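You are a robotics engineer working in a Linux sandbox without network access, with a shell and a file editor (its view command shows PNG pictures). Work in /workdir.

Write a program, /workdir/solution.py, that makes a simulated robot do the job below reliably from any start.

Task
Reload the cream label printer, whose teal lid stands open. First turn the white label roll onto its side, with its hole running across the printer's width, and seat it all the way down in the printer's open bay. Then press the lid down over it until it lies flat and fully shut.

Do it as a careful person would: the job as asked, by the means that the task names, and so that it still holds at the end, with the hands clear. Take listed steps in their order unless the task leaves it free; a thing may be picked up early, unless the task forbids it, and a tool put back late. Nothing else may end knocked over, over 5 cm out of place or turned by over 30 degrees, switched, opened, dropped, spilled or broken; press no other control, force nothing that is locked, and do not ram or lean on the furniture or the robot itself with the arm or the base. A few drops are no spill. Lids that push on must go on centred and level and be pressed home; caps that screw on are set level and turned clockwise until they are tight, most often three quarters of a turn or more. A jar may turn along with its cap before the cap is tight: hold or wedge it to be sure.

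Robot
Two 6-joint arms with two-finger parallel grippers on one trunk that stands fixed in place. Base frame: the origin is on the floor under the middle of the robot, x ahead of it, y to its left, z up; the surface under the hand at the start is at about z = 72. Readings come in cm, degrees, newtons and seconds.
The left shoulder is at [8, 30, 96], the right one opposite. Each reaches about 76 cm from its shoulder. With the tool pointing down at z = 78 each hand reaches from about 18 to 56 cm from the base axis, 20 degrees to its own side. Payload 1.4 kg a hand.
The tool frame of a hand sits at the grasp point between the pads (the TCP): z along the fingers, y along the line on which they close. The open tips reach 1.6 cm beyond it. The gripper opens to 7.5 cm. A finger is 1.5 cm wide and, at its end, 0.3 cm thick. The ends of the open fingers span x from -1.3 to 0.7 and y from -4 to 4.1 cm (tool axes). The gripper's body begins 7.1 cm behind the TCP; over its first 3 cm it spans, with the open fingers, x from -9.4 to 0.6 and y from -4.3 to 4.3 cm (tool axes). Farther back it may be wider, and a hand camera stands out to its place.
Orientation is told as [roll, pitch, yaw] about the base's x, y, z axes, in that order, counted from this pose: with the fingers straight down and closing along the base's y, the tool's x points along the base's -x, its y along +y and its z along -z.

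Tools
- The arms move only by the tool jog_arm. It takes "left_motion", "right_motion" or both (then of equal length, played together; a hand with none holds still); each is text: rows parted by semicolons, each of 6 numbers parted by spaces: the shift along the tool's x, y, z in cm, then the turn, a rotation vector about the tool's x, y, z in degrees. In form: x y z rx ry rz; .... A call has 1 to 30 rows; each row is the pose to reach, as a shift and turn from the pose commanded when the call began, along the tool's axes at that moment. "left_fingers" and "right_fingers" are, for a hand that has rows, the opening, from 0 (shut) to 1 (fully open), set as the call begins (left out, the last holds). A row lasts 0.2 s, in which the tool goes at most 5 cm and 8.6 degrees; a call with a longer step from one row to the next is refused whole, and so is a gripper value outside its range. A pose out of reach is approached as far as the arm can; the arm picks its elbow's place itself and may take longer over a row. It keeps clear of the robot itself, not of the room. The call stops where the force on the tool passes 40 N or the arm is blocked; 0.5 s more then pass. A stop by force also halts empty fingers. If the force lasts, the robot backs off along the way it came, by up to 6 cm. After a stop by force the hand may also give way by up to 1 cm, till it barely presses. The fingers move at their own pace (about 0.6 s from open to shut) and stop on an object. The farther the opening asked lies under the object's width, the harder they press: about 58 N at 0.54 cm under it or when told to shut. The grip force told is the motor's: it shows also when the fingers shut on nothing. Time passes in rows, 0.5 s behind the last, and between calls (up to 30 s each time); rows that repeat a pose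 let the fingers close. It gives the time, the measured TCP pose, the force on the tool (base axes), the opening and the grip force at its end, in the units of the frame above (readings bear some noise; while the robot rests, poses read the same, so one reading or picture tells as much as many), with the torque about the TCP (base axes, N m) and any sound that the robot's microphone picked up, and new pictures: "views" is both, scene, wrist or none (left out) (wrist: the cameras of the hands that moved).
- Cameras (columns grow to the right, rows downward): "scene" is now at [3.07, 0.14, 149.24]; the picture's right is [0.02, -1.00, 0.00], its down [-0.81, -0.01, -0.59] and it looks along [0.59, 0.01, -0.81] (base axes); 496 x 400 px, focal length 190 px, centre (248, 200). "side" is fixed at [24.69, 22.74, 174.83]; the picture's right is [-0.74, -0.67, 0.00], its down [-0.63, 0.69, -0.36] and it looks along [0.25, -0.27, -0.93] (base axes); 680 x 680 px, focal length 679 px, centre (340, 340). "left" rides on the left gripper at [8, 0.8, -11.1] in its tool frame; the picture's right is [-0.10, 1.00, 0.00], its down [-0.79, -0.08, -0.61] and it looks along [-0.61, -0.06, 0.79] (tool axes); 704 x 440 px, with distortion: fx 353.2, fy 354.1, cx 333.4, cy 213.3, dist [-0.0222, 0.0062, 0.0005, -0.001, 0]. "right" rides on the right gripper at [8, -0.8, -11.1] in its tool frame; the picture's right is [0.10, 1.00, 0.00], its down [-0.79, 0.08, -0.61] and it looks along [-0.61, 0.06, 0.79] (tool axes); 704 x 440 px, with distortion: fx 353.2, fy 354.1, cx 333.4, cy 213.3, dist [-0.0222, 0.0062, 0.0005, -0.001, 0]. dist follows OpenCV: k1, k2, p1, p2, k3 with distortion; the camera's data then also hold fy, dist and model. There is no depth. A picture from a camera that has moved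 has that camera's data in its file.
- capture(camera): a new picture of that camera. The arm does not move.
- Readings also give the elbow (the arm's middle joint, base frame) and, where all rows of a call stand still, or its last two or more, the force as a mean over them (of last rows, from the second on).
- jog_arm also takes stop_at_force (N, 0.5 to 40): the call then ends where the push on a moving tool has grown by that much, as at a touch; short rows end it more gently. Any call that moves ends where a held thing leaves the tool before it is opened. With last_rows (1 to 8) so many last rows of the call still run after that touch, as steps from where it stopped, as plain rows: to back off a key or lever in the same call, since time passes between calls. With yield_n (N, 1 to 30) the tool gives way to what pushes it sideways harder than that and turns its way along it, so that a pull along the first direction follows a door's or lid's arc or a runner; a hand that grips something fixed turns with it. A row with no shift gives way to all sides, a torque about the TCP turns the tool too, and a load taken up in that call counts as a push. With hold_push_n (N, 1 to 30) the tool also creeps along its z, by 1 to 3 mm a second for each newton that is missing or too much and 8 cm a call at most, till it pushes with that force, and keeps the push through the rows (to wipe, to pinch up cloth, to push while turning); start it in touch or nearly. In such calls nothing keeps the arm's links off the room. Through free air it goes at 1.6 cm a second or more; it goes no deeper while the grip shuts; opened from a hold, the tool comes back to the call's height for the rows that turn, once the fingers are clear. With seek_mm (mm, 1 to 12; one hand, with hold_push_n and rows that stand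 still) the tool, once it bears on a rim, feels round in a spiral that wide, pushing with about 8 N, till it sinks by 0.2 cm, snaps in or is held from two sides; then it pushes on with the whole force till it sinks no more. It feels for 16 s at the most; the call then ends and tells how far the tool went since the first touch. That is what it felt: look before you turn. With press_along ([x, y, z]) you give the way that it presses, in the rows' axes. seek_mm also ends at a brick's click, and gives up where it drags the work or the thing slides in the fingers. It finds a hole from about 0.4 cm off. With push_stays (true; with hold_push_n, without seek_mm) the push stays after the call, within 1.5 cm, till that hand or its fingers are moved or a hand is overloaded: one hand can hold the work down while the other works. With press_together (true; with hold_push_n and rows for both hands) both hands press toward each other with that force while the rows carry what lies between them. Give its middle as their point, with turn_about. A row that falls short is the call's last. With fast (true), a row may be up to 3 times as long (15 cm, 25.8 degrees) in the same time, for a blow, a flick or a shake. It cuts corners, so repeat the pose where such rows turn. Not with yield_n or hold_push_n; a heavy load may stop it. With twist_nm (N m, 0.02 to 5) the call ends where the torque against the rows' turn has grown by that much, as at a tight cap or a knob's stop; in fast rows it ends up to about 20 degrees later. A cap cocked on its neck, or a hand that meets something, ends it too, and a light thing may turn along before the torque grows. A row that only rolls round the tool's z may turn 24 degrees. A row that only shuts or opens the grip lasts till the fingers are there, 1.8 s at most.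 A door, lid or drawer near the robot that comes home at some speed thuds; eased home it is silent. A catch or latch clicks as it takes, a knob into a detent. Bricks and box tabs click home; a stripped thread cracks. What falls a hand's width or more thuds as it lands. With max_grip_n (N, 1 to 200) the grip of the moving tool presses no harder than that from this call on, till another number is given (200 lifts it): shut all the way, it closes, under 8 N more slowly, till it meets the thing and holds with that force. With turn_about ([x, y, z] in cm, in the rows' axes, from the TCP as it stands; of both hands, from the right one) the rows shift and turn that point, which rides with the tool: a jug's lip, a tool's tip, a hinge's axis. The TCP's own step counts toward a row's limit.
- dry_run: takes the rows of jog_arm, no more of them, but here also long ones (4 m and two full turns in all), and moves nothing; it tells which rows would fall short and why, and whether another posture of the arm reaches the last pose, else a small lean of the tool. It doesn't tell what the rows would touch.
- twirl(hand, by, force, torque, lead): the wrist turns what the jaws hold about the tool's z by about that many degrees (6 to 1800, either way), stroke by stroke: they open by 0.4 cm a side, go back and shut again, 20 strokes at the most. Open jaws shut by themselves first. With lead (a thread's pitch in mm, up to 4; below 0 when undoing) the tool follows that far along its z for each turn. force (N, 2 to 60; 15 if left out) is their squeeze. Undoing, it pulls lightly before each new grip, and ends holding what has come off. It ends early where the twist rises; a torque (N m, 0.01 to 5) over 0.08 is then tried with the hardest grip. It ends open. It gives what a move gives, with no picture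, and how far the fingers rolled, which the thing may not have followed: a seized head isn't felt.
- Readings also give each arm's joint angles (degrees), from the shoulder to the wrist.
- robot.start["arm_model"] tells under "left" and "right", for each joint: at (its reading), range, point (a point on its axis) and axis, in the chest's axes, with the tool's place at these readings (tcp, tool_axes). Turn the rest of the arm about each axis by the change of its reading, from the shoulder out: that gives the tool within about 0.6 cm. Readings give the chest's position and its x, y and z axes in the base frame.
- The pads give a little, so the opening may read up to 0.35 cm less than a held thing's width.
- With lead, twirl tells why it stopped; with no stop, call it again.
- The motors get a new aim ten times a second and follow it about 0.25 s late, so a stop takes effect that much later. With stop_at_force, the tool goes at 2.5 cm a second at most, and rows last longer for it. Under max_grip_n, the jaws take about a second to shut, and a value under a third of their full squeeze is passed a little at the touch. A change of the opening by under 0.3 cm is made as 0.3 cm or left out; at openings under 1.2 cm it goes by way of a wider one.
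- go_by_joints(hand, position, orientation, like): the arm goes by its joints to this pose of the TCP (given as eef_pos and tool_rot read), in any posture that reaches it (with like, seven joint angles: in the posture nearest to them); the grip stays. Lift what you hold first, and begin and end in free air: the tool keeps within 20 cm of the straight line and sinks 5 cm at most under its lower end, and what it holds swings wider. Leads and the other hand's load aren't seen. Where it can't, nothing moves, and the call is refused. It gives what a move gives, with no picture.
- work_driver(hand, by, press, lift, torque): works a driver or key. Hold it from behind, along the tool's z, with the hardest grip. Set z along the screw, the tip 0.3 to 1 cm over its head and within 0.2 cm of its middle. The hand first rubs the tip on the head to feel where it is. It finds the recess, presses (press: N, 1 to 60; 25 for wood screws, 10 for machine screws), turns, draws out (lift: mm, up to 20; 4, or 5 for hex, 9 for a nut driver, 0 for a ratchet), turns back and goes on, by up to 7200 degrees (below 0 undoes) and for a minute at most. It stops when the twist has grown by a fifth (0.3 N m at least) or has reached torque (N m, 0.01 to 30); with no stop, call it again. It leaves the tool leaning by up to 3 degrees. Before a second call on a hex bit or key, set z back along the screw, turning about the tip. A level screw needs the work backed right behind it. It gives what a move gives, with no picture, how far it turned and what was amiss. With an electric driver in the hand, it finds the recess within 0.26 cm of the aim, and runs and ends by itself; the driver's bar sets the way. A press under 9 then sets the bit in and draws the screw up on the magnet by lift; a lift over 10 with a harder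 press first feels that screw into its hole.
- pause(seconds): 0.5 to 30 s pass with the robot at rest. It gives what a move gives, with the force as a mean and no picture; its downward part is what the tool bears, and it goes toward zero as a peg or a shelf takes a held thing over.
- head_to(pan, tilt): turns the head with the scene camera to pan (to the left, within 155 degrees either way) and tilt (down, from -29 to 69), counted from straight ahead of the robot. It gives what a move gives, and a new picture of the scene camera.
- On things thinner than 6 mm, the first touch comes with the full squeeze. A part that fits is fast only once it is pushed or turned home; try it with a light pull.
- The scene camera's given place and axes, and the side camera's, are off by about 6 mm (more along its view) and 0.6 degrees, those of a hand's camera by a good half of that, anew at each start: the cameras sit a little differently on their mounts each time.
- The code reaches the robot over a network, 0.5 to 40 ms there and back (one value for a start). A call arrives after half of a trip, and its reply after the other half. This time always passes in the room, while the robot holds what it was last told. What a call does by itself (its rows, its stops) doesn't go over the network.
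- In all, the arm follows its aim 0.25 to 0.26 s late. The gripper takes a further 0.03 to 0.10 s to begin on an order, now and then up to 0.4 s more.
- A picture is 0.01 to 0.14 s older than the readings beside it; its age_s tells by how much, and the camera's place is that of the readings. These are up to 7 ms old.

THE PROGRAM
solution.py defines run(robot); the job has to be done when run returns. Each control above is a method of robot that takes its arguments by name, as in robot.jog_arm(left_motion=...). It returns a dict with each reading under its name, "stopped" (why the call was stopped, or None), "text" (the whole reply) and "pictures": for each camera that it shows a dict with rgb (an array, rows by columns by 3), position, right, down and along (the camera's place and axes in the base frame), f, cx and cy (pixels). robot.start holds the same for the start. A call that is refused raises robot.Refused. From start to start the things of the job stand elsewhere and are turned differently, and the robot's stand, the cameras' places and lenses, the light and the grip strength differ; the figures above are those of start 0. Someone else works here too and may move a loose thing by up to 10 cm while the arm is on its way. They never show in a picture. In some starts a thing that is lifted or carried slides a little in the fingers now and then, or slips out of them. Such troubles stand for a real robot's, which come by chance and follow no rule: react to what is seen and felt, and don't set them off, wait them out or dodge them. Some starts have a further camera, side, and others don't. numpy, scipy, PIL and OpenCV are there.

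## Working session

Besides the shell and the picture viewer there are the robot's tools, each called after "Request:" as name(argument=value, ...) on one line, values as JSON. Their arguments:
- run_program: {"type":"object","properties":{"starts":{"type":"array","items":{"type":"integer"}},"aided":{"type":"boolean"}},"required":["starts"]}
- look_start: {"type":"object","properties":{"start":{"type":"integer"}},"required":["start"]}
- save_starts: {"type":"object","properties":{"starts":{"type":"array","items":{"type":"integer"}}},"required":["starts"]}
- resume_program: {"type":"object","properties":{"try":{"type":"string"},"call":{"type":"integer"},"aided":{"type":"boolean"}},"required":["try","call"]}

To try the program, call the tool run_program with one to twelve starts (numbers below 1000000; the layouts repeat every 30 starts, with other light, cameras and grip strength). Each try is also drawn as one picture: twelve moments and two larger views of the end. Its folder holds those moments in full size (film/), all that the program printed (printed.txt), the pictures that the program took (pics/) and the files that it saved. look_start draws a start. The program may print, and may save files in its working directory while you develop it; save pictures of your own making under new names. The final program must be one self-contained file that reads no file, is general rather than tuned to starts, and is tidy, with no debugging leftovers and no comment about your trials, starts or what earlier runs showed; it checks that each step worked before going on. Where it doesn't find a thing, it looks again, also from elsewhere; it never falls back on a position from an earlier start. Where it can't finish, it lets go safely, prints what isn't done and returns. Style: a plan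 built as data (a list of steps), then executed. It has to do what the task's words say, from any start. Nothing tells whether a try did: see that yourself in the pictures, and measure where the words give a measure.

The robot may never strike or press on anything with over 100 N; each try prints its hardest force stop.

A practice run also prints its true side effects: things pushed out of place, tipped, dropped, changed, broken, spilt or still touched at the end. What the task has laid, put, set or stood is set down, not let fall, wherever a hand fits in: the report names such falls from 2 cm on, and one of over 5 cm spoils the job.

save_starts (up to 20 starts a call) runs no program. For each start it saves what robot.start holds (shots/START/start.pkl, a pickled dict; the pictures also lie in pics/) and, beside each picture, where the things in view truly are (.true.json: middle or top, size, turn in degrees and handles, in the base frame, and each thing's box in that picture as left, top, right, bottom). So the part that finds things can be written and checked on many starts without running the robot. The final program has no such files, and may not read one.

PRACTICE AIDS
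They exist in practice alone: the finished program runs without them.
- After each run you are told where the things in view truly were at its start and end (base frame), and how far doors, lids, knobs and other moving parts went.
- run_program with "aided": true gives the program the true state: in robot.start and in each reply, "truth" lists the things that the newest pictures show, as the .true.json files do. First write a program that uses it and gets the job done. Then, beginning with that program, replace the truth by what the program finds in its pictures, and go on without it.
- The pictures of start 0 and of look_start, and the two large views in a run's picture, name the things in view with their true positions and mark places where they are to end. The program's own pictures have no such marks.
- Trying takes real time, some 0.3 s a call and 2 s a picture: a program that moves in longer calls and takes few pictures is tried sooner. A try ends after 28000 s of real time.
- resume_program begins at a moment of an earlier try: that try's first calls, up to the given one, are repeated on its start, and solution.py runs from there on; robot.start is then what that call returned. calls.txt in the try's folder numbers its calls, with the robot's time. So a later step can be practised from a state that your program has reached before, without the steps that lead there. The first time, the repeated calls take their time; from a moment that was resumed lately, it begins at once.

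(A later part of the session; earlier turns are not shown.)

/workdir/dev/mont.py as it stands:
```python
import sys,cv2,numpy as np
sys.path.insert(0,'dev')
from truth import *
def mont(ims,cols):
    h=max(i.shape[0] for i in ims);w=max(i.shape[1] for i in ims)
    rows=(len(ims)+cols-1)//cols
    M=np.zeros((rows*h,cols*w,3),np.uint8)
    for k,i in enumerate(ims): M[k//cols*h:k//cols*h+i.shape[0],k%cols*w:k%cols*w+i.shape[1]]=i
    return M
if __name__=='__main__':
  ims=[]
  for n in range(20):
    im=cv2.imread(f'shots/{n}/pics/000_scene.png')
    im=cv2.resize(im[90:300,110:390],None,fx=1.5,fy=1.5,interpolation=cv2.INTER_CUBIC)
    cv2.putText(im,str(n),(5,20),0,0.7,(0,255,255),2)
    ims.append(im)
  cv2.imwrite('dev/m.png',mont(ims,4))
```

```bash
cd /workdir && cat src/g_job.py
```

```text
# ---------------------------------------------------------------- grips

WALL_OPENING, WALL_DEPTH = 4.8, 1.1    # opening on the way in, and how deep a finger goes into the core
ENDS_DEPTH, ENDS_LEAN = 1.9, 28.0      # how far the tips go below the lying roll's top, and the tool's lean
STRADDLE_TILT = 9.0                    # puts one fingertip a good cm below the other
LOW_CARRY = 2.6                        # how far a carried roll is kept over the table
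LAID_TILT = 82.0                       # the wrist is singular near 90; the roll settles the rest of the way
LID_PRESS, HARDEST_LID_PRESS = 4.5, 7.5  # how far the aim goes past the touch; the arm gives about 4 N a cm
# The lid's angle, the tool's lean, and how far the tips are behind the lid's top as it is drawn down.
LID_ARC = [(90, 52, 1.2), (75, 44, 0.7), (60, 35, 0.2), (45, 31, 0), (30, 28, 0), (12, 26, 0)]
WRIST = box([-9.4, -4.5, -30], [0.7, 4.5, -6])  # covers the gripper and the wrist, in the tool frame
VIEWPOINT = np.array([-2.0, 0.0, 14.0])  # a place in the tool frame that the camera sees clear of the fingers


def inner_finger(arm, opening, depth=WALL_DEPTH):
    """The middle of the finger that is so deep in the core, in the tool frame; it widens on one side."""
    return np.array([np.interp(depth, [0.4, 1.1], [0.05, -0.25]), -arm.inward * (opening / 2 + 0.22), FINGERTIP[2]])


def wall_grip(arm, roll, axes, depth):
    return tool_at(roll[:3, 3] + (ROLL_LENGTH / 2 - depth) * Z, axes, inner_finger(arm, WALL_OPENING, depth))


def ends_grip(roll, axes, depth):
    """The tool pose over a lying roll; `axes` are turned the least so as to close along its hole."""
    off = (heading(roll[:3, 2]) - heading(axes[:, 1]) + 90) % 180 - 90
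    return tool_at(roll[:3, 3] + (ROLL_RADIUS - depth) * Z, turn(off * Z) @ axes)


def viewing(roll, grip):
    """The tool pose from which the hand looks at the roll before it grips."""
    return tool_at(roll[:3, 3], grip[:3, :3], VIEWPOINT)


def grip_options(arm, roll):
    """Tool poses that grip the roll as it rests, with the joints free and the roll in view; the best first."""
    bearing = heading(roll[:3, 3] - arm.shoulder)
    if is_upright(roll):
        yaw = np.clip(arm.inward * bearing + 15, 30, 70)
        grips = (wall_grip(arm, roll, tool_axes(0, -lean, arm.inward * (yaw + more)), WALL_DEPTH)
                 for leans in ((0, 10, 20, 28), (-8, -14)) for more in (0, 20, -20, -40, -60, -70) for lean in leans)
        near_side = roll[:3, 3] + [-ROLL_RADIUS / 2, 0, ROLL_LENGTH / 2]
    else:
        yaw = bearing + (heading(roll[:3, 2]) - bearing) % 180 - 90
        grips = (ends_grip(roll, tool_axes(0, -lean, yaw), ENDS_DEPTH)
                 for lean in (ENDS_LEAN, 23, 18, 13, 8, 33, 38, 2, -5, -12))
        near_side = roll[:3, 3] - ROLL_RADIUS * X
    for grip in grips:
        if (arm.sees(near_side, grip) and arm.sees(near_side, viewing(roll, grip))
                and arm.leeway(grip, viewing(roll, grip), shifted(grip, 10 * Z)) > 8):
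            yield grip


def carried(place_xy, yaw, tilt, clearance):
    """The pose of a roll tipped from upright by `tilt`, with its lowest point that far over the table."""
    half_height = (ROLL_RADIUS * abs(np.sin(np.radians(tilt))) + ROLL_LENGTH / 2 * np.cos(np.radians(tilt)))
    return frame(np.r_[place_xy[:2], TABLE_Z + clearance + half_height], turn(yaw * Z) @ turn(tilt * X))


# ---------------------------------------------------------------- the job

class Job:
    """What is known of the scene, and the steps that work on it."""

    def __init__(self, robot):
        self.robot = robot
        self.readings = dict(robot.start)
        self.left, self.right = (Arm(robot, self.readings, side) for side in ("left", "right"))
        self.printer = None  # pose of the printer
        self.roll = None     # pose of the roll at rest, None while it isn't known
        self.arm = None      # the arm that is to take the roll, or holds it
        self.grip_axes = None  # how that arm's tool is to be turned for it
        self.hold = None     # pose of the roll in that arm's tool frame
        self.seated = False
        self.lid_press = LID_PRESS  # grows with each press that leaves the lid unlatched

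    # ---- looking

    def scene_views(self):
        """Views of the table: as things stand, then with the arms parked, then with the head turned."""
        for attempt, direction in enumerate([None, None, (0, 60), (25, 50), (-25, 50)]):
            if attempt == 1:
                self.park()
            reply = (self.robot.capture(camera="scene") if direction is None
                     else self.robot.head_to(pan=direction[0], tilt=direction[1]))
            view = View(reply["pictures"]["scene"])
            for body in self.left.bodies() + self.right.bodies():
                view.block(body, 2)
            yield view

    def see_roll(self, arm, view, guess, spread):
        """The resting roll's pose in a view of the arm's camera, or None if it isn't near the guess."""
        roll, share = locate(view, roll_edges, guess, spread, [2, 2, 2, 4, 4, 4])
        if share < 0.68:
            return None
        return roll if self.near_printer(roll[:3, 3], 2) else arm.straighten(roll, levelled(roll))

    def see_held_roll(self, least_share=0.72):
        """Measures how the roll sits in the hand, where it may have slid. Returns the view past it."""
        arm = self.arm
        if not arm.holding:
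            raise Setback(f"the fingers hold nothing (opening {arm.opening} cm)")
        view = arm.look()
        roll, share = locate(view, roll_edges, arm.pose @ self.hold, 1.3, [1, 1, 1, 5, 5, 5])
        if share > least_share:
            self.hold = np.linalg.inv(arm.pose) @ roll
        view.block(place(arm.pose @ self.hold, roll_body()))
        return view

    def see_printer(self, view, spread, least_share=0.55):
        """Measures where the printer stands for the left hand."""
        printer, share = locate(view, printer_edges, self.printer, spread, [spread] * 3 + [1.5 * spread] * 3)
        if share < least_share:
            raise Setback("the printer isn't where it was")
        self.printer = self.left.straighten(printer, self.printer[:3, :3])
        view.pose = self.left.pose @ self.left.mount

    def by_printer(self, point, lean, yaw=0.0):
        """The tool pose with the fingertips at a point of the printer's frame."""
        return tool_at(place(self.printer, point), self.printer[:3, :3] @ tool_axes(0, -lean, yaw))

    def near_printer(self, point, margin):
        x, y, _ = relative(self.printer, point)
        return x > DECK_FRONT - margin and abs(y) < DECK_SIDE + margin

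    def table_candidates(self, view, middle, half_size):
        """Likely poses of the roll on the free part of the table, the best first."""
        view.block(place(self.printer, box([DECK_FRONT, -DECK_SIDE, 0], [DECK_BACK, DECK_SIDE, DECK_Z])), 0)
        return [roll for match, roll in search_roll(view, middle, half_size)
                if match > 0.3 and relative(self.printer, roll[:3, 3])[0] < BAY_BACK
                and not self.near_printer(roll[:3, 3], 2)]

    def is_seated(self, view):
        seat = self.printer @ frame([(BAY_FRONT + BAY_BACK) / 2, 0, BAY_FLOOR + ROLL_RADIUS], turn(90 * X))
        roll, share = locate(view, seated_roll_edges(self.printer, seat), seat, 1.0, [1, 0.5, 1, 2, 2, 2])
        return share > 0.7 and roll[2, 3] - seat[2, 3] < 1.0

    def search_printer(self):
        """Looks for the roll in the bay and on the deck. Returns whether it's found."""
        self.park(but=self.left)
        self.left.travel(self.by_printer([-7, 0, 22], 18), FULL_OPENING)
        view = self.left.look()
        self.see_printer(view, 4, 0.4)
        self.seated = self.is_seated(view)
        if self.seated:
            return True
        found = search_roll(view, self.printer[:3, 3], (10, 6), self.printer[2, 3] + DECK_Z)
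        return any(match > 0.3 and self.inspect(guess) for match, guess in found[:2])

    def choose_grip(self, roll):
        """The arm and the tool pose to take the roll with, or None if no arm reaches it."""
        for arm in (self.right, self.left) if is_upright(roll) else (self.left, self.right):
            for grip in grip_options(arm, roll):
                self.park(but=arm)
                if arm.reaches(viewing(roll, grip), grip):
                    return arm, grip
        return None

    def inspect(self, guess):
        """Looks round a guess with the hand that would take the roll there. Returns whether it's found."""
        for _ in range(3):
            choice = self.choose_grip(guess)
            if choice is None:
                return False
            arm, grip = choice
            arm.travel(viewing(guess, grip), FULL_OPENING)
            view = arm.look()
            roll = self.see_roll(arm, view, guess, 3.5)
            if roll is not None:
                self.roll, self.arm, self.grip_axes = roll, arm, grip[:3, :3]
                return True
            found = self.table_candidates(view, guess[:3, 3], (12, 12))
            if not found:
                return False
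            guess = found[0]
        return False

    # ---- steps

    def find_printer(self):
        for view in self.scene_views():
            printer = find_printer(view)
            if printer is not None:
                printer, share, _ = fit_edges(view, printer_edges, printer, [1, 1, 0.2, 0.5, 0.5, 3], (3, 2, 2))
                if share > 0.6:
                    self.printer = frame(np.r_[printer[:2, 3], TABLE_Z], turn(heading(printer[:, 0]) * Z))
                    return
        raise Setback("the printer is not to be seen")

    def find_roll(self):
        """Looks where the roll was last, then over the whole table, then on the printer."""
        last, self.roll = self.roll, None
        if last is not None and (self.search_printer() if self.near_printer(last[:3, 3], 2) else self.inspect(last)):
            return
        for view in self.scene_views():
            if any(self.inspect(guess) for guess in self.table_candidates(view, [34, -5], (20, 40))[:2]):
                return
        if not self.search_printer():
            raise Setback("the roll is not to be seen within reach")

    def check_lying(self):
        if is_upright(self.roll) or self.arm is not self.left:
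            raise Setback("the roll doesn't lie within the left hand's reach")

    def home_in(self, grip, opening):
        """Brings the fingers just over the roll, by sight; grip(roll, depth) gives the tool pose."""
        arm = self.arm
        arm.move(grip(self.roll, -3.5), opening=opening)
        for attempt in range(6):
            roll = self.see_roll(arm, arm.look(), self.roll, 2.5)
            if roll is None:
                raise Setback("the roll has moved")
            moved, self.roll = np.linalg.norm(roll[:3, 3] - self.roll[:3, 3]), roll
            if attempt > 0 and moved < 0.35:
                break
            arm.settle(grip(roll, -2.2), 0.25, 3)
            arm.lower(grip(roll, -0.8), 0.7)

    def straddle(self, level):
        """Gets the fingers past the roll's end faces, which leave them little room, to a tool pose.

        The tilted hand puts one finger down well clear of its face and leans it on the face;
        that leaves all the room to the other finger as the hand comes level.
        """
        arm = self.arm
        tip = FINGERTIP - arm.inward * FULL_OPENING / 2 * Y
        outward = -arm.inward * level[:3, 1]

        def hooked(tilt, aside):
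            return tool_at(place(level, tip) + aside * outward, turn(tilt * np.cross(Z, outward)) @ level[:3, :3], tip)

        arm.move(shifted(arm.aim, 0.5 * Z))
        arm.settle(shifted(hooked(STRADDLE_TILT, 0.5), 1.6 * Z), 0.2, 3)
        if arm.lower(hooked(STRADDLE_TILT, 0.5), 0.5) > 0.35:
            raise Setback("a finger came down on the roll")
        sag = (arm.aim[2, 3] - arm.pose[2, 3]) * Z
        arm.move(*(shifted(hooked(tilt, -0.7), sag) for tilt in (STRADDLE_TILT, 0)), stride=0.25)

    def grasp(self, pose, widths):
        """Sinks to the tool pose, grips and lifts the roll a little; the opening has to be within `widths`."""
        arm = self.arm
        if arm.lower(pose, 0.35) > 0.55:
            raise Setback("a finger came down on the roll")
        arm.grip(0)
        if not widths[0] < arm.opening < widths[1]:
            raise Setback(f"the grip on the roll reads {arm.opening} cm")
        self.hold = np.linalg.inv(arm.pose) @ self.roll
        self.see_held_roll()
        arm.move(shifted(arm.aim, LOW_CARRY * Z), stride=1.5)
        self.see_held_roll()

    def take_by_wall(self):
        def grip(roll, depth):
            return wall_grip(self.arm, roll, self.grip_axes, depth)

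        self.roll = frame(self.roll[:3, 3], turn((heading(self.grip_axes[:, 1]) - 90) * Z))
        self.home_in(grip, WALL_OPENING)
        self.grasp(grip(self.roll, WALL_DEPTH), (2.4, 3.9))

    def take_by_ends(self):
        def grip(roll, depth):
            return ends_grip(roll, self.grip_axes, depth)

        self.home_in(grip, FULL_OPENING)
        self.straddle(grip(self.roll, 0.65))
        self.grasp(grip(self.roll, ENDS_DEPTH), (ROLL_LENGTH - 0.4, ROLL_LENGTH + 0.15))

    def carry(self, goal):
        """Takes the held roll to a tool pose: low, unless the printer is in the way."""
        arm, middle = self.arm, self.hold[:3, 3]
        high = any(self.near_printer(place(pose, middle), 5.5) for pose in [arm.pose, *between(arm.pose, goal, 2, 90)])
        height = (self.printer[2, 3] + DECK_Z + 4.2 if high else TABLE_Z + LOW_CARRY) + ROLL_RADIUS
        for pose in (arm.aim, goal) if high else (goal,):
            arm.move(shifted(pose, max(height - place(pose, middle)[2], 0) * Z), stride=2)
            self.see_held_roll()

    def set_aside(self):
        """Sets the held roll down off the printer's front corner, upright or lying as it was taken."""
        arm, taken = self.arm, self.roll @ np.linalg.inv(self.hold)
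        spot = place(self.printer, [-11, -17, 0])
        if is_upright(self.roll):
            roll = frame(np.r_[spot[:2], TABLE_Z + ROLL_LENGTH / 2], self.roll[:3, :3])
        else:
            swing = turn((90 - heading(taken[:3, 1])) * Z)
            roll = frame(np.r_[spot[:2], TABLE_Z + ROLL_RADIUS], swing @ levelled(self.roll))
        self.carry(shifted(roll, 3 * Z) @ np.linalg.inv(self.hold))
        arm.lower(shifted(roll, -2.5 * Z) @ np.linalg.inv(self.hold), 0.6, give=0.6)
        self.roll, self.hold = roll, None
        self.withdraw(arm)

    def fetch_roll(self):
        self.take_by_ends()
        self.set_aside()

    def laying_place(self):
        """A free place off the printer's front corner, and a yaw, that suit both arms."""
        arm, options = self.arm, []
        for ahead, aside in ((-13, 17), (-11, 17), (-13, 20), (-11, 20), (-15, 15), (-12, 14.5)):
            spot = place(self.printer, [ahead, -arm.inward * aside, 0])
            for yaw in range(-39, 40, 3):
                poses = [carried(spot, yaw, arm.inward * tilt, clearance) @ np.linalg.inv(self.hold)
                         for tilt, clearance in ((0, 3), (45, 3), (70, 3), (LAID_TILT, 3), (LAID_TILT + 2, -1))]
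                poses.append(shifted(poses[-1], Z - 3 * poses[-1][:3, 2]))
                intrusion = relative(self.printer, place(poses[3], WRIST))[:, 0].max() + 1.5  # among the bins
                if intrusion < 2:
                    awkward = (0.1 * abs(yaw) + 0.3 * abs(aside - 17) + 0.2 * abs(ahead + 13)
                               + max(31 - spot[0], 0) + 1.5 * max(intrusion, 0))
                    options.append((min(arm.leeway(*poses), 10) - awkward, spot, yaw, poses))
        for _, spot, yaw, poses in sorted(options, key=lambda option: -option[0])[:25]:
            left_grips = grip_options(self.left, resting_roll(*spot[:2], yaw + 90))
            if next(left_grips, None) is not None and arm.reaches(*poses):
                return spot, yaw
        raise Setback("there is no place in reach to lay the roll down")

    def lay_down(self):
        arm = self.arm
        spot, yaw = self.laying_place()

        def tool(tilt, clearance):
            return carried(spot, yaw, arm.inward * tilt, clearance) @ np.linalg.inv(self.hold)

        self.carry(tool(0, 3))
        arm.move(*(tool(tilt, 3) for tilt in (20, 40, 60, LAID_TILT)), stride=2)
        self.see_held_roll()
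        if arm.lower(frame(tool(LAID_TILT, -2.5)[:3, 3], arm.pose[:3, :3]), 0.5, give=0.6) < 0.2:
            raise Setback("the roll didn't meet the table")
        self.leave_core()

    def leave_core(self):
        """Opens, keeps the inner finger in the middle of the core as the roll settles, and draws it out."""
        arm = self.arm
        roll = arm.pose @ self.hold
        arm.grip(WALL_OPENING)
        for _ in range(3):
            seen, share = locate(arm.look(), roll_edges, roll, 1.0, [1, 1, 1, 6, 6, 6])
            roll = seen if share > 0.5 else roll
            off = relative(roll, place(arm.pose, inner_finger(arm, arm.opening))) * [1, 1, 0]
            if share <= 0.5 or np.linalg.norm(off) < 0.3:
                break
            arm.move(shifted(arm.aim, -roll[:3, :3] @ off), stride=0.5)
        outward = roll[:3, 2]
        arm.move(shifted(arm.aim, 3 * outward), stride=0.6)
        self.roll, self.hold = resting_roll(*roll[:2, 3], heading(outward)), None
        back = nudged(arm.aim, np.r_[3 * outward + 5 * Z, 30 * unit(np.cross(outward, Z))])
        arm.move(back, arm.parked)

    def find_bay(self):
        self.park(but=self.left)
        self.left.travel(self.by_printer([-10, 0, 18], 14), FULL_OPENING)
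        self.see_printer(self.left.look(), 4)
        self.left.move(self.by_printer([-3, 0, 16], ENDS_LEAN))
        self.see_printer(self.left.look(), 2)

    def over_bay(self, height, lean):
        """The tool pose that holds the roll square to the bay, with its middle that high over the deck."""
        hole = self.hold[:3, 2] * np.sign(self.hold[1, 2])
        axes = self.printer[:3, :3] @ tool_axes(0, -lean, 0) @ turn(np.degrees(np.cross(hole, Y)))
        middle = place(self.printer, [(BAY_FRONT + BAY_BACK) / 2, 0, DECK_Z + height])
        return tool_at(middle, axes, self.hold[:3, 3])

    def put_in_bay(self):
        arm, carrying = self.left, ROLL_RADIUS + 3.5
        lean = next((a for a in range(26, 38, 2) if arm.leeway(self.over_bay(carrying + 1, a)) > 14), 38)
        self.carry(self.over_bay(carrying, lean))
        for _ in range(3):
            arm.settle(self.over_bay(ROLL_RADIUS + 2, lean), 0.3, 2)
            for _ in range(2):
                self.see_printer(self.see_held_roll(), 1.2)
                arm.lower(self.over_bay(ROLL_RADIUS + 0.7, lean), 0.7, self.printer[:3, 1])
            arm.lower(self.over_bay(ROLL_RADIUS - 0.7, lean), 0.5, self.printer[:3, 1])
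            if arm.lower(self.over_bay(0.5, lean), 0.8, give=1.2) < 0.5:
                break
            arm.move(self.over_bay(carrying, lean), stride=1)
        else:
            raise Setback("the roll comes down on the bay's rim")
        self.see_printer(self.see_held_roll(0.9), 0.8)
        # The bay leaves no room to open the fingers in, so their tips stop just over the deck.
        release = self.over_bay(0, lean)
        release = shifted(release, (self.printer[2, 3] + DECK_Z + 0.1 - place(release, FINGERTIP)[2]) * Z)
        arm.lower(release, 0.5, give=0.7)
        self.roll, self.hold = arm.pose @ self.hold, None
        arm.grip(FULL_OPENING)
        arm.move(shifted(arm.aim, 5 * Z), stride=1)

    def check_seat(self):
        self.left.move(self.by_printer([-3, 0, 17], 18))
        view = self.left.look()
        self.see_printer(view, 2)
        self.seated = self.is_seated(view)
        if not self.seated:
            raise Setback("the roll is not down in the bay")

    def on_lid(self, angle, lean, behind, aside=-5.2):
        """The tool pose with the tips `behind` cm off the lid's top, near its free edge."""
        point = place(lid_frame(angle), [LID_LENGTH - 2.4, aside, LID_DEPTH + behind])
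        return self.by_printer(point, lean, -15)

    def swing_lid(self):
        """Hooks the shut fingers over the lid's edge, beside its tab, and draws it down along its arc."""
        arm = self.left
        hooked = self.on_lid(LID_OPEN, 57, 1.8)
        over = tool_at(place(hooked, FINGERTIP) + 5 * Z, self.printer[:3, :3] @ tool_axes(0, -70, -15))
        arm.travel(self.by_printer([-3, 5, 24], 35, -15), 0)
        arm.move(shifted(over, self.printer[:3, :3] @ [-12, 3, 2]), over)
        arm.move(nudged(over, 0.5 * difference(over, hooked) * [1, 1, 0.8, 2, 2, 2]), stride=1)
        arm.lower(shifted(hooked, -1.2 * Z), 0.6, give=0.5)
        felt = arm.aim[:3, 3] - hooked[:3, 3]
        arm.move(*(shifted(self.on_lid(*row), felt * row[0] / LID_OPEN) for row in LID_ARC), stride=0.8)

    def press_lid(self):
        arm = self.left
        arm.move(shifted(arm.aim, 2 * Z), self.on_lid(0, 25, 4, 0), stride=1.5)
        arm.settle(self.on_lid(0, 25, 2.5, 0), 0.3, 2)
        if arm.lower(self.on_lid(0, 25, -1.5, 0), 0.6) < 0.2:
            raise Setback("the fingers didn't meet the lid")
        touching, depth = arm.aim, self.lid_press
        self.lid_press = min(depth + 1.5, HARDEST_LID_PRESS)
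        arm.move(shifted(touching, -depth * Z), stride=0.7)
        arm.move(shifted(touching, 5 * Z), stride=1.5)

    def check_lid(self):
        self.left.move(self.by_printer([-9, 0, 15.5], 20), opening=FULL_OPENING)
        view = self.left.look()
        printer, deck_share = locate(view, deck_edges, self.printer, 2, [2, 2, 2, 1, 1, 1.5])
        shut = printer @ lid_frame(0)
        lid, lid_share, _ = fit_edges(view, lid_front_edges, shut, [0.01, 0.01, 1, 0.5, 0.01, 0.01])
        gap = lid[2, 3] - shut[2, 3]
        if min(deck_share, lid_share) < 0.5 or gap > 0.4:
            raise Setback("the lid doesn't lie flat")

    def park(self, but=None):
        for arm in (self.left, self.right):
            if arm is not but and np.linalg.norm(arm.aim[:3, 3] - arm.parked[:3, 3]) > 1:
                arm.travel(arm.parked)

    def withdraw(self, arm):
        """Opens a hand that is down among the things, and draws it back and up."""
        if arm.reading("finger_force") > 10:
            arm.grip(FULL_OPENING if arm.opening > 4 else WALL_OPENING)
        arm.move(shifted(arm.aim, -3 * arm.pose[:3, 2] + 3 * Z), stride=1.5)

    def let_go(self):
        """Leaves whatever was being done: sets a held roll down, and gets the hands clear."""
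        if self.hold is not None and self.arm.holding:
            with suppress(Setback, self.robot.Refused):
                self.set_aside()
                return
        if self.hold is not None:
            lost, self.hold = self.arm.pose @ self.hold, None
            self.roll = resting_roll(*lost[:2, 3], None if is_upright(lost) else heading(lost[:3, 2]))
            self.readings.update(self.robot.pause(seconds=2))
        for arm in (self.left, self.right):
            if np.linalg.norm(arm.aim[:3, 3] - arm.parked[:3, 3]) > 1:
                with suppress(Setback, self.robot.Refused):
                    self.withdraw(arm)
```

```bash
cd /workdir && ls runs | tail -8; ls runs/026_start3032 runs/026_start3032/film; cat runs/026_start3032/trace.txt | cut -c1-220 | sed -n 40,100p
```

```text
025_start2150
025_start2181
025_start2212
026_start3002
026_start3032
026_start3062
026_start3092
026_start3122
runs/026_start3032:
calls.txt
film
film.png
fit000.jpg
fit001.jpg
fit002.jpg
fit003.jpg
fit004.jpg
fit005.jpg
fit006.jpg
fit007.jpg
fit008.jpg
fit009.jpg
fit010.jpg
fit011.jpg
fit012.jpg
fit013.jpg
fit014.jpg
fit015.jpg
fit016.jpg
fit017.jpg
fit018.jpg
fit019.jpg
fit020.jpg
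fit021.jpg
fit022.jpg
jog.txt
pics
printed.txt
solution.py
trace.txt

runs/026_start3032/film:
00_0s.png
01_5s.png
02_24s.png
03_43s.png
04_62s.png
05_79s.png
06_103s.png
07_129s.png
08_155s.png
09_183s.png
10_218s.png
11_254s.png
   straddle err [-0.05  0.36 -0.09 -0.43  0.18 -0.12] lag [-0.08 -0.34 -0.18 -0.43  0.18 -0.12]
   lower left -0.03 calls 5 err [-0.    0.12  0.03  0.45  0.09  0.14] lag [-0.06  0.31 -0.56]
   locate #14 roll_edges share 0.92 at [35.17 -2.3  76.28] moved [ 0.   -0.08 -0.01 -0.11 -0.02  0.09] true [34.8, -2.2, 76.0] 179.0 90
   locate #15 roll_edges share 0.95 at [34.18 -0.95 76.57] moved [-0.    0.    0.   -0.03 -0.01 -0.03] true [33.8, -0.8, 76.1] 173.0 93
   w 7.18 4.75 twist [ 1.07 -0.48  2.2 ] [-0.53  0.73  0.01]
== lower the roll into the bay call 74 t 74.5
   ** INJECT drop at [44.55  7.17 91.5 ]
   SETBACK injected drop call 78
   w 7.5 4.75 twist [ 1.07 -0.48  2.2 ] [-0.53  0.73  0.01]
== find the roll call 80 t 85.0
   locate #16 printer_edges share 0.68 at [46.52 12.2  71.92] moved [ 0.11  0.13  0.06  0.33 -0.11 -0.25] true [46.0, 12.0, 76.2] -90.0 0
   locate #17 outline share 0.71 at [52.24 12.12 79.05] moved [ 0.26  0.07  1.94  4.21 -0.04  6.02] true [44.1, 7.2, 84.5] 179.0 90
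   grip for [44.48  7.09 84.41] 84.0 ('left', array([  0., -28.,  -6.]))
   locate #18 roll_edges share 0.97 at [44.43  7.17 84.76] moved [-0.05  0.08  0.35  0.46 -0.05  5.5 ] true [44.1, 7.2, 84.5] 179.0 90
   w 7.5 4.75 twist [ 1.31 -0.36  1.87] [-0.53  0.73  0.01]
== find the bay call 86 t 89.5
   locate #19 printer_edges share 0.65 at [46.4  12.04 71.89] moved [-0.08 -0.06 -0.02  0.11 -0.09  0.04] true [46.0, 12.0, 76.2] -90.0 0
   locate #20 printer_edges share 0.60 at [46.75 12.21 71.57] moved [ 0.38  0.22 -0.3  -0.12 -0.54 -0.62] true [46.0, 12.0, 76.2] -90.0 0
   w 7.5 4.75 twist [1.03 0.26 1.39] [-0.53  0.73  0.01]
== find the roll again call 90 t 93.3
   locate #21 printer_edges share 0.68 at [46.17 12.13 71.82] moved [-0.39 -0.16  0.28  0.09  0.7   0.46] true [46.0, 12.0, 76.2] -90.0 0
   locate #22 outline share 0.79 at [53.36 12.65 74.77] moved [ 1.41  0.66 -2.34 -0.91  0.   -2.04] true [44.1, 7.2, 84.5] 180.0 90
   w 7.5 4.75 twist [ 1.25 -0.44  1.8 ] [-0.53  0.73  0.01]
== swing the lid down call 92 t 95.2
   lower left 2.28 calls 6 err [-0.39  0.02 -2.28  0.11  1.48  0.11] lag [-0.63 -0.09 -1.85]
   w 0.0 4.75 twist [ 1.25 -0.44  1.8 ] [-0.53  0.73  0.01]
== press the lid shut call 102 t 114.1
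   !! 106 jog_arm stopped in row 4 (left hand): the arm was blocked (hand on something outside); the commanded pose is now the measured one None clock: 120.5 left_eef_pos: [50.94, 11.12, 90.26] left_tool_rot: [-0.1, -34.
   SETBACK the left arm was stopped (stopped in row 4 (left hand): the arm was blocked (hand on something outside); the commanded pose is now the measured one) call 106
   w 0.0 4.75 twist [ 1.25 -0.44  1.8 ] [-0.53  0.73  0.01]
== swing the lid down call 108 t 123.7
   lower left 3.91 calls 2 err [-0.12 -0.01 -3.91 -0.07  0.18 -0.12] lag [-0.1  -0.18 -1.08]
   w 0.0 4.75 twist [ 1.25 -0.44  1.8 ] [-0.53  0.73  0.01]
== press the lid shut call 116 t 139.2
   !! 120 jog_arm stopped in row 4 (left hand): the arm was blocked (hand on something outside); the commanded pose is now the measured one None clock: 145.6 left_eef_pos: [50.99, 11.01, 90.38] left_tool_rot: [-0.3, -35.
   SETBACK the left arm was stopped (stopped in row 4 (left hand): the arm was blocked (hand on something outside); the commanded pose is now the measured one) call 120
   w 0.0 4.75 twist [ 1.25 -0.44  1.8 ] [-0.53  0.73  0.01]
== swing the lid down call 122 t 148.9
   lower left 3.93 calls 2 err [-0.02  0.03 -3.93 -0.    0.48  0.08] lag [ 0.07 -0.06 -1.1 ]
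   w 0.0 4.75 twist [ 1.25 -0.44  1.8 ] [-0.53  0.73  0.01]
== press the lid shut call 130 t 164.4
   !! 134 jog_arm stopped in row 4 (left hand): the arm was blocked (hand on something outside); the commanded pose is now the measured one None clock: 170.8 left_eef_pos: [50.94, 11.05, 90.26] left_tool_rot: [0.0, -34.7
   SETBACK the left arm was stopped (stopped in row 4 (left hand): the arm was blocked (hand on something outside); the commanded pose is now the measured one) call 134
   w 0.0 4.75 twist [ 1.25 -0.44  1.8 ] [-0.53  0.73  0.01]
== swing the lid down call 136 t 173.8
   lower left 0.02 calls 8 err [ 0.01  0.05 -0.02  0.05 -0.05 -0.07] lag [ 0.01 -0.09 -0.79]
   w 0.0 4.75 twist [ 1.25 -0.44  1.8 ] [-0.53  0.73  0.01]
== press the lid shut call 149 t 193.9
   !! 153 jog_arm stopped in row 4 (left hand): the arm was blocked (hand on something outside); the commanded pose is now the measured one None clock: 200.3 left_eef_pos: [51.21, 11.02, 90.42] left_tool_rot: [-0.2, -35.
   SETBACK the left arm was stopped (stopped in row 4 (left hand): the arm was blocked (hand on something outside); the commanded pose is now the measured one) call 153
   w 0.0 4.75 twist [ 1.25 -0.44  1.8 ] [-0.53  0.73  0.01]
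== swing the lid down call 155 t 203.5
   lower left 3.74 calls 2 err [-0.14 -0.05 -3.74 -0.    0.48  0.18] lag [-0.13 -0.18 -0.91]
   w 0.0 4.75 twist [ 1.25 -0.44  1.8 ] [-0.53  0.73  0.01]
== press the lid shut call 163 t 219.1
   !! 167 jog_arm stopped in row 4 (left hand): the arm was blocked (hand on something outside); the commanded pose is now the measured one None clock: 225.5 left_eef_pos: [51.04, 11.01, 90.19] left_tool_rot: [-0.3, -35.
   SETBACK the left arm was stopped (stopped in row 4 (left hand): the arm was blocked (hand on something outside); the commanded pose is now the measured one) call 167
   w 0.0 4.75 twist [ 1.25 -0.44  1.8 ] [-0.53  0.73  0.01]
== swing the lid down call 169 t 228.5
   lower left 3.81 calls 2 err [-0.09 -0.06 -3.81 -0.01  0.17  0.06] lag [-0.11 -0.19 -0.98]
   w 0.0 4.75 twist [ 1.25 -0.44  1.8 ] [-0.53  0.73  0.01]
```

```bash
cd /workdir && cat dev/V.py dev/fits.py dev/ed.py dev/sum.sh dev/build.py
```

```text
import sys,os; sys.path.insert(0,'/workdir/dev')
from truth import *; from mont import mont; from cam import load,pic
for f in sorted(os.listdir('/workdir/src')):
    if f[0] in 'abcdefgh' and f.endswith('.py'): exec(compile(open('/workdir/src/'+f).read(),f,'exec'))
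def draw(v,items,box=None,sc=1.0):
    im=v.rgb[...,::-1].clip(0,255).astype(np.uint8).copy(); im[v.blocked>0]=im[v.blocked>0]//2+np.array([40,0,40],np.uint8)
    x0,y0,x1,y1=box or (0,0,im.shape[1],im.shape[0])
    im=cv2.resize(im[y0:y1,x0:x1],None,fx=sc,fy=sc,interpolation=cv2.INTER_CUBIC)
    for P,out,col in items:
        E=out(relative(P,v.eye))
        for u in v.project(place(P,E[:,:3])): cv2.circle(im,(int((u[0]-x0+.5)*sc),int((u[1]-y0+.5)*sc)),1,col,-1)
    return im
def txt(im,t): cv2.putText(im,t,(4,16),0,.5,(0,255,255),1); return im
import sys,cv2,glob
sys.path.insert(0,'/workdir/dev')
from mont import mont
d=sorted(glob.glob(f'/workdir/runs/{sys.argv[1]}'))[0];cols=int(sys.argv[2]);sc=float(sys.argv[3])
ims=[cv2.resize(cv2.imread(f'{d}/fit{int(n):03d}.jpg'),None,fx=sc,fy=sc,interpolation=cv2.INTER_AREA) for n in sys.argv[4:]]
cv2.imwrite('/workdir/dev/m.png',mont(ims,cols))
class Ed:
    def __init__(s,f): s.f='/workdir/src/'+f; s.t=open(s.f).read()
    def rep(s,a,b):
        assert s.t.count(a)==1,(a,s.t.count(a)); s.t=s.t.replace(a,b)
    def span(s,a,b,new):
        i=s.t.index(a); j=len(s.t) if b is None else s.t.index(b,i); s.t=s.t[:i]+new+s.t[j:]
    def save(s): open(s.f,'w').write(s.t)
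#!/bin/bash
# usage: sum.sh 015
for d in /workdir/runs/$1_start*; do echo "#### $(basename $d) $(grep '^==' $d/trace.txt | tail -1)"; grep -E '\*\*|!!|SETBACK|dry' $d/trace.txt | grep -v 'None click' | cut -c1-200 | head -${2:-12}; cat $d/printed.txt | tail -${2:-12} | cut -c1-200; done
import sys,os
parts=[f for f in sorted(os.listdir('/workdir/src')) if f.endswith('.py')]
t=''.join(open('/workdir/src/'+f).read().rstrip('\n')+'\n\n' for f in parts).rstrip('\n')+'\n'
for extra in sys.argv[1:]: t+='\n'+open('/workdir/dev/'+extra).read()
open('/workdir/solution.py','w').write(t)
compile(t,'solution.py','exec'); print(len(t.splitlines()),'lines')
```

```bash
cd /workdir && python3 dev/fits.py 026_start3032 2 0.8 16 17 21 22
```

```text
(no output)
```

View /workdir/dev/m.png

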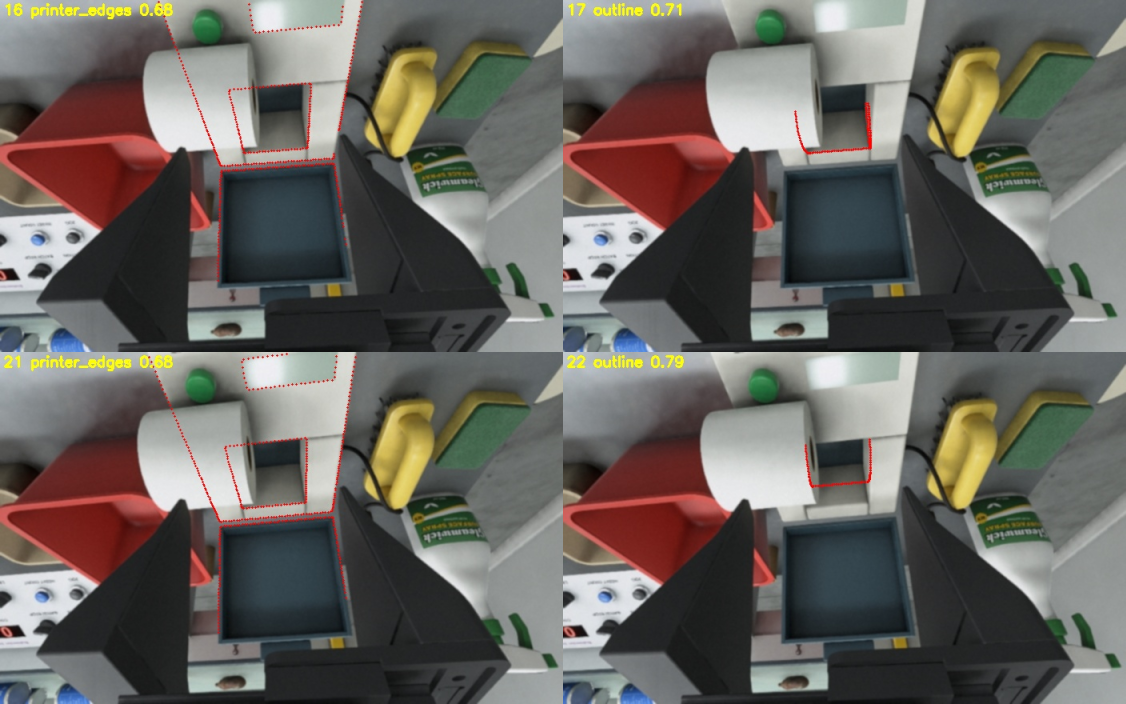

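```bash
cd /workdir && for d in runs/02[245]_start*; do grep -H "outline share" $d/trace.txt 2>/dev/null| cut -c1-200; done | head -40; ls runs/025_start2026/pics | tail -8
```

```text
runs/022_start1000/trace.txt:   locate #26 outline share 1.00 at [51.13  5.42 78.07] moved [-0.44  0.04  0.2  -0.15  0.   -0.26] true None None None
runs/022_start1031/trace.txt:   locate #26 outline share 1.00 at [46.57 11.22 77.72] moved [ 0.09 -0.05  0.22  0.08 -0.   -0.33] true None None None
runs/022_start1062/trace.txt:   locate #26 outline share 1.00 at [51.45 11.72 77.5 ] moved [-0.14  0.02  0.22 -0.25  0.   -0.12] true None None None
runs/022_start1093/trace.txt:   locate #25 outline share 1.00 at [52.59 11.35 77.62] moved [ 0.96 -0.07  0.23 -0.15  0.   -0.15] true None None None
runs/022_start1124/trace.txt:   locate #25 outline share 1.00 at [51.35 11.6  77.62] moved [-0.2   0.03  0.26 -0.14  0.   -0.06] true None None None
runs/022_start1155/trace.txt:   locate #25 outline share 0.99 at [57.28 10.86 77.86] moved [ 0.73 -0.28  0.27 -0.03  0.   -0.63] true None None None
runs/022_start1186/trace.txt:   locate #32 outline share 1.00 at [46.24  5.87 78.07] moved [-0.05 -0.01  0.23 -0.21 -0.    0.42] true None None None
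runs/022_start1217/trace.txt:   locate #25 outline share 1.00 at [46.07  6.63 77.57] moved [-0.55 -0.02  0.24 -0.06  0.   -0.11] true None None None
runs/022_start1248/trace.txt:   locate #26 outline share 1.00 at [46.11  6.26 77.59] moved [-0.42 -0.15  0.19 -0.18 -0.   -0.27] true None None None
runs/022_start1279/trace.txt:   locate #25 outline share 1.00 at [56.84 17.02 77.27] moved [ 0.03  0.14  0.25 -0.06  0.   -0.37] true None None None
runs/022_start1310/trace.txt:   locate #37 outline share 1.00 at [52.23 11.45 77.52] moved [ 0.64 -0.09  0.24 -0.03  0.    0.13] true None None None
runs/022_start86/trace.txt:   locate #26 outline share 1.00 at [46.98 11.52 77.67] moved [ 0.53  0.01  0.2  -0.2  -0.   -0.27] true None None None
runs/025_start1248/trace.txt:   locate #25 outline share 1.00 at [47.01  6.36 77.59] moved [ 0.46 -0.11  0.2  -0.04 -0.    0.21] true None None None
runs/025_start2026/trace.txt:   locate #26 outline share 1.00 at [46.82  5.94 78.06] moved [ 0.49  0.05  0.24 -0.1   0.    0.06] true None None None
runs/025_start2057/trace.txt:   locate #26 outline share 1.00 at [46.88  6.61 77.56] moved [ 0.2   0.03  0.23 -0.08  0.   -0.05] true None None None
runs/025_start2088/trace.txt:   locate #25 outline share 1.00 at [46.22  6.25 77.58] moved [-0.39 -0.14  0.22 -0.08  0.    0.  ] true None None None
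runs/025_start2119/trace.txt:   locate #26 outline share 1.00 at [57.7  16.62 77.22] moved [ 0.95 -0.22  0.23 -0.06  0.   -0.22] true None None None
runs/025_start2150/trace.txt:   locate #25 outline share 1.00 at [51.98 11.6  77.48] moved [ 0.38  0.11  0.22 -0.19  0.    0.3 ] true None None None
runs/025_start2181/trace.txt:   locate #24 outline share 1.00 at [57.24  6.38 77.61] moved [ 0.82 -0.27  0.21  0.2  -0.   -1.28] true None None None
runs/025_start2212/trace.txt:   locate #25 outline share 1.00 at [52.59 16.17 78.06] moved [ 0.91 -0.15  0.27 -0.03 -0.   -0.22] true None None None
102_left.json
102_left.png
117_left.json
117_left.png
130_left.json
130_left.png
155_left.json
155_left.png
```

```bash
cd /workdir && python3 dev/fits.py 025_start2026 2 0.8 23 24 25 26; cp dev/m.png dev/m1.png; for s in 3062 3092 3122; do echo "### $s"; sed -n '/INJECT/,$p' runs/026_start$s/trace.txt | cut -c1-190 | head -24; done
```

```text
### 3062
   ** INJECT drop at [47.51  9.49 91.77]
   SETBACK injected drop call 81
   w 7.51 4.77 twist [ 0.6  -0.37  1.28] [-0.58  0.87  0.02]
== find the roll call 83 t 87.9
   locate #16 printer_edges share 0.64 at [46.42 12.21 71.92] moved [ 0.08  0.3   0.02  0.57 -0.18 -0.04] true [46.0, 12.0, 76.2] -90.0 0
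   locate #17 outline share 0.37 at [50.28 12.59 76.55] moved [-1.57  0.59 -0.55 -0.21 -0.    1.35] true [51.5, 12.3, 81.9] -169.0 45
   grip for [48.35 13.48 84.4 ] 96.00000000000001 ('left', array([ -0., -28.,   6.]))
   locate #18 roll_edges share 0.55 at [48.67 13.12 84.44] moved [ 0.32 -0.36  0.05  0.    0.02 -5.55] true [51.5, 12.3, 81.9] -169.0 45
   grip for [38.35 13.48 84.4 ] 84.0 ('left', array([  0., -28.,  -6.]))
   locate #19 roll_edges share 0.55 at [37.45 14.48 85.4 ] moved [-0.9   1.01  1.01 -1.01  0.1   5.16] true [51.5, 12.3, 81.9] -169.0 45
   grip for [ 55. -22.  76.] 0.0 None
   grip for [ 55. -22.  76.] 0.0 None
   grip for [ 56.5 -20.5  76. ] 96.00000000000001 ('right', array([ -0., -28.,   6.]))
   locate #20 roll_edges share 0.47 at [ 58.63 -22.97  76.07] moved [ 2.13 -2.47  0.07  0.97  0.12 -1.74] true [51.5, 12.3, 81.9] -169.0 45
   grip for [ 55.5 -23.   76. ] 108.0 ('right', array([ -0., -28.,  18.]))
   locate #21 roll_edges share 0.42 at [ 56.63 -25.27  78.27] moved [  1.13  -2.27   2.27  -0.58  -0.26 -13.98] true [51.5, 12.3, 81.9] -169.0 45
   grip for [ 55.5 -27.5  76. ] 96.00000000000001 ('right', array([ -0., -28.,   6.]))
   locate #22 roll_edges share 0.63 at [ 54.26 -28.1   76.17] moved [-1.24 -0.6   0.17 -2.85 -0.3  -4.22] true [51.5, 12.3, 81.9] -169.0 45
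   grip for [ 56.5 -20.5  76. ] 96.00000000000001 ('right', array([ -0., -28.,   6.]))
   locate #23 roll_edges share 0.47 at [ 58.55 -23.02  76.21] moved [ 2.05 -2.52  0.21 -0.11 -0.   -2.26] true [51.5, 12.3, 81.9] -169.0 45
   grip for [ 56.  -25.5  76. ] 84.0 ('right', array([  0., -28.,  -6.]))
   locate #24 roll_edges share 0.58 at [ 53.95 -25.66  76.65] moved [-2.05 -0.16  0.65 -1.36  0.13  8.6 ] true [51.5, 12.3, 81.9] -169.0 45
   grip for [ 55.  -23.5  76. ] 96.00000000000001 ('right', array([ -0., -28.,   6.]))
   locate #25 roll_edges share 0.58 at [ 54.49 -26.5   76.19] moved [-0.51 -3.    0.19 -1.87 -0.2  -3.57] true [51.5, 12.3, 81.9] -169.0 45
### 3092
   ** INJECT drop at [49.85 10.93 91.55]
   SETBACK injected drop call 81
   w 7.5 4.8 twist [ 0.86 -0.52  1.87] [-0.46  0.77  0.  ]
== find the roll call 83 t 87.8
   locate #17 printer_edges share 0.67 at [46.47 12.03 71.9 ] moved [-0.04 -0.07  0.04  0.27 -0.15 -0.45] true [46.0, 12.0, 76.2] -90.0 0
   locate #18 outline share 0.26 at [51.78 10.94 78.2 ] moved [-0.13 -1.02  1.11  1.09 -0.01  1.61] true [51.2, 12.4, 81.9] -132.0 48
   grip for [48.91 13.98 84.39] 96.00000000000001 ('left', array([ -0., -28.,   6.]))
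   locate #19 roll_edges share 0.47 at [47.69 14.41 85.66] moved [-1.22  0.43  1.27  0.22  0.02 -5.3 ] true [51.2, 12.4, 81.9] -132.0 48
   grip for [38.41 10.98 84.39] 96.00000000000001 ('left', array([ -0., -28.,   6.]))
   locate #20 roll_edges share 0.43 at [38.64  9.96 84.36] moved [ 0.24 -1.02 -0.02  0.23  0.03 -5.94] true [51.2, 12.4, 81.9] -132.0 48
   grip for [ 56.5 -23.5  76. ] 84.0 ('right', array([  0., -28.,  -6.]))
   locate #21 roll_edges share 0.39 at [ 58.14 -23.01  76.59] moved [ 1.64  0.49  0.59 -0.08 -0.    5.78] true [51.2, 12.4, 81.9] -132.0 48
   grip for [ 55. -23.  76.] 96.00000000000001 ('right', array([ -0., -28.,   6.]))
   locate #22 roll_edges share 0.55 at [ 54.75 -26.43  76.07] moved [-0.25 -3.43  0.07 -2.42 -0.25 -3.66] true [51.2, 12.4, 81.9] -132.0 48
   grip for [ 55.5 -26.   76. ] 96.00000000000001 ('right', array([ -0., -28.,   6.]))
   locate #23 roll_edges share 0.61 at [ 54.31 -27.58  76.23] moved [-1.19 -1.58  0.23 -3.33 -0.35 -4.12] true [51.2, 12.4, 81.9] -132.0 48
   dry left hand would fall short: row 2, 3 (row 2: the arm would meet the robot's body; short by 0.4 cm and 0.0 degrees; no clear postur
   dry left hand would fall short: row 3 (row 3: the arm would meet the robot's body; short by 10.5 cm and 0.0 degrees; no clear posture 
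   dry left hand would fall short: row 3 (row 3: the arm would meet the robot's body; short by 9.8 cm and 0.0 degrees; no clear posture r
   dry left hand would fall short: row 3 (row 3: the arm would meet the robot's body; short by 9.1 cm and 0.0 degrees; no clear posture r
   dry left hand would fall short: row 3 (row 3: the arm would meet the robot's body; short by 8.7 cm and 0.0 degrees; no clear posture r
   dry left hand would fall short: row 2, 3 (row 2: the arm would meet the robot's body; short by 1.2 cm and 0.0 degrees; no clear postur
   dry left hand would fall short: row 2, 3 (row 2: the arm would meet the robot's body; short by 1.8 cm and 0.0 degrees; no clear postur
   dry left hand would fall short: row 3 (row 3: the arm would meet the robot's body; short by 8.4 cm and 0.0 degrees; no clear posture r
### 3122
   ** INJECT drop at [51.1  12.21 91.48]
   SETBACK injected drop call 78
   w 7.5 4.81 twist [ 1.04 -0.49  2.11] [-0.58  0.9   0.  ]
== find the roll call 80 t 87.1
   locate #17 printer_edges share 0.60 at [46.43 11.97 71.9 ] moved [-0.06 -0.1   0.05  0.32 -0.15 -0.35] true [46.0, 12.0, 76.2] -90.0 0
   locate #18 outline share 0.44 at [53.42 11.77 76.3 ] moved [ 1.54 -0.05 -0.79  0.61 -0.01 -0.91] true [50.5, 11.6, 81.9] 123.0 133
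   grip for [47.87 13.38 83.99] up ('left', array([  0., -20., -37.]))
   locate #19 roll_edges share 0.41 at [47.21 15.69 84.75] moved [ -0.66   2.31   0.76   3.29 -11.76   0.03] true [50.5, 11.6, 81.9] 123.0 133
   grip for [49.37  9.88 84.39] 72.0 ('left', array([  0., -28., -18.]))
   locate #20 roll_edges share 0.46 at [50.59 12.06 82.76] moved [ 1.22  2.18 -1.62  4.23 -1.34 -7.73] true [50.5, 11.6, 81.9] 123.0 133
   grip for [ 56.5 -23.   76. ] 96.00000000000001 ('right', array([ -0., -28.,   6.]))
   locate #21 roll_edges share 0.55 at [ 54.59 -26.21  76.23] moved [-1.91 -3.21  0.23  1.49  0.15 -1.07] true [50.5, 11.6, 81.9] 123.0 133
   grip for [ 56.5 -23.   76. ] 96.00000000000001 ('right', array([ -0., -28.,   6.]))
   locate #22 roll_edges share 0.53 at [ 54.48 -26.48  76.36] moved [-2.02 -3.48  0.36 -1.68 -0.18 -3.43] true [50.5, 11.6, 81.9] 123.0 133
   grip for [ 54.  -23.5  75.6] up ('right', array([  0., -10.,  30.]))
   locate #23 roll_edges share 0.29 at [ 54.8  -23.51  75.54] moved [ 0.8  -0.01 -0.06  5.55 -5.96  0.  ] true [50.5, 11.6, 81.9] 123.0 133
   locate #24 printer_edges share 0.53 at [46.37 11.7  71.83] moved [ 0.   -0.17 -0.06 -1.83  0.61 -0.17] true [46.0, 12.0, 76.2] -90.0 0
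   locate #25 outline share 0.52 at [50.62 13.36 78.56] moved [-1.5   0.93  1.45 -2.39  0.01  1.17] true [50.5, 11.6, 81.9] 123.0 133
   grip for [47.62 13.98 84.01] up ('left', array([ -0., -20., -36.]))
   locate #26 roll_edges share 0.37 at [47.61 16.14 84.88] moved [ -0.01   2.16   0.87   0.88 -10.29   0.01] true [50.5, 11.6, 81.9] 123.0 133
   grip for [49.12 10.48 84.41] 72.0 ('left', array([  0., -28., -18.]))
   locate #27 roll_edges share 0.53 at [48.47 13.04 84.89] moved [-0.65  2.56  0.48 -4.33  1.39 12.86] true [50.5, 11.6, 81.9] 123.0 133
   SETBACK the roll is not to be seen within reach call 114
   w 7.5 7.5 twist [-0.55 -0.94  2.06] [-0.58  0.9   0.  ]
```

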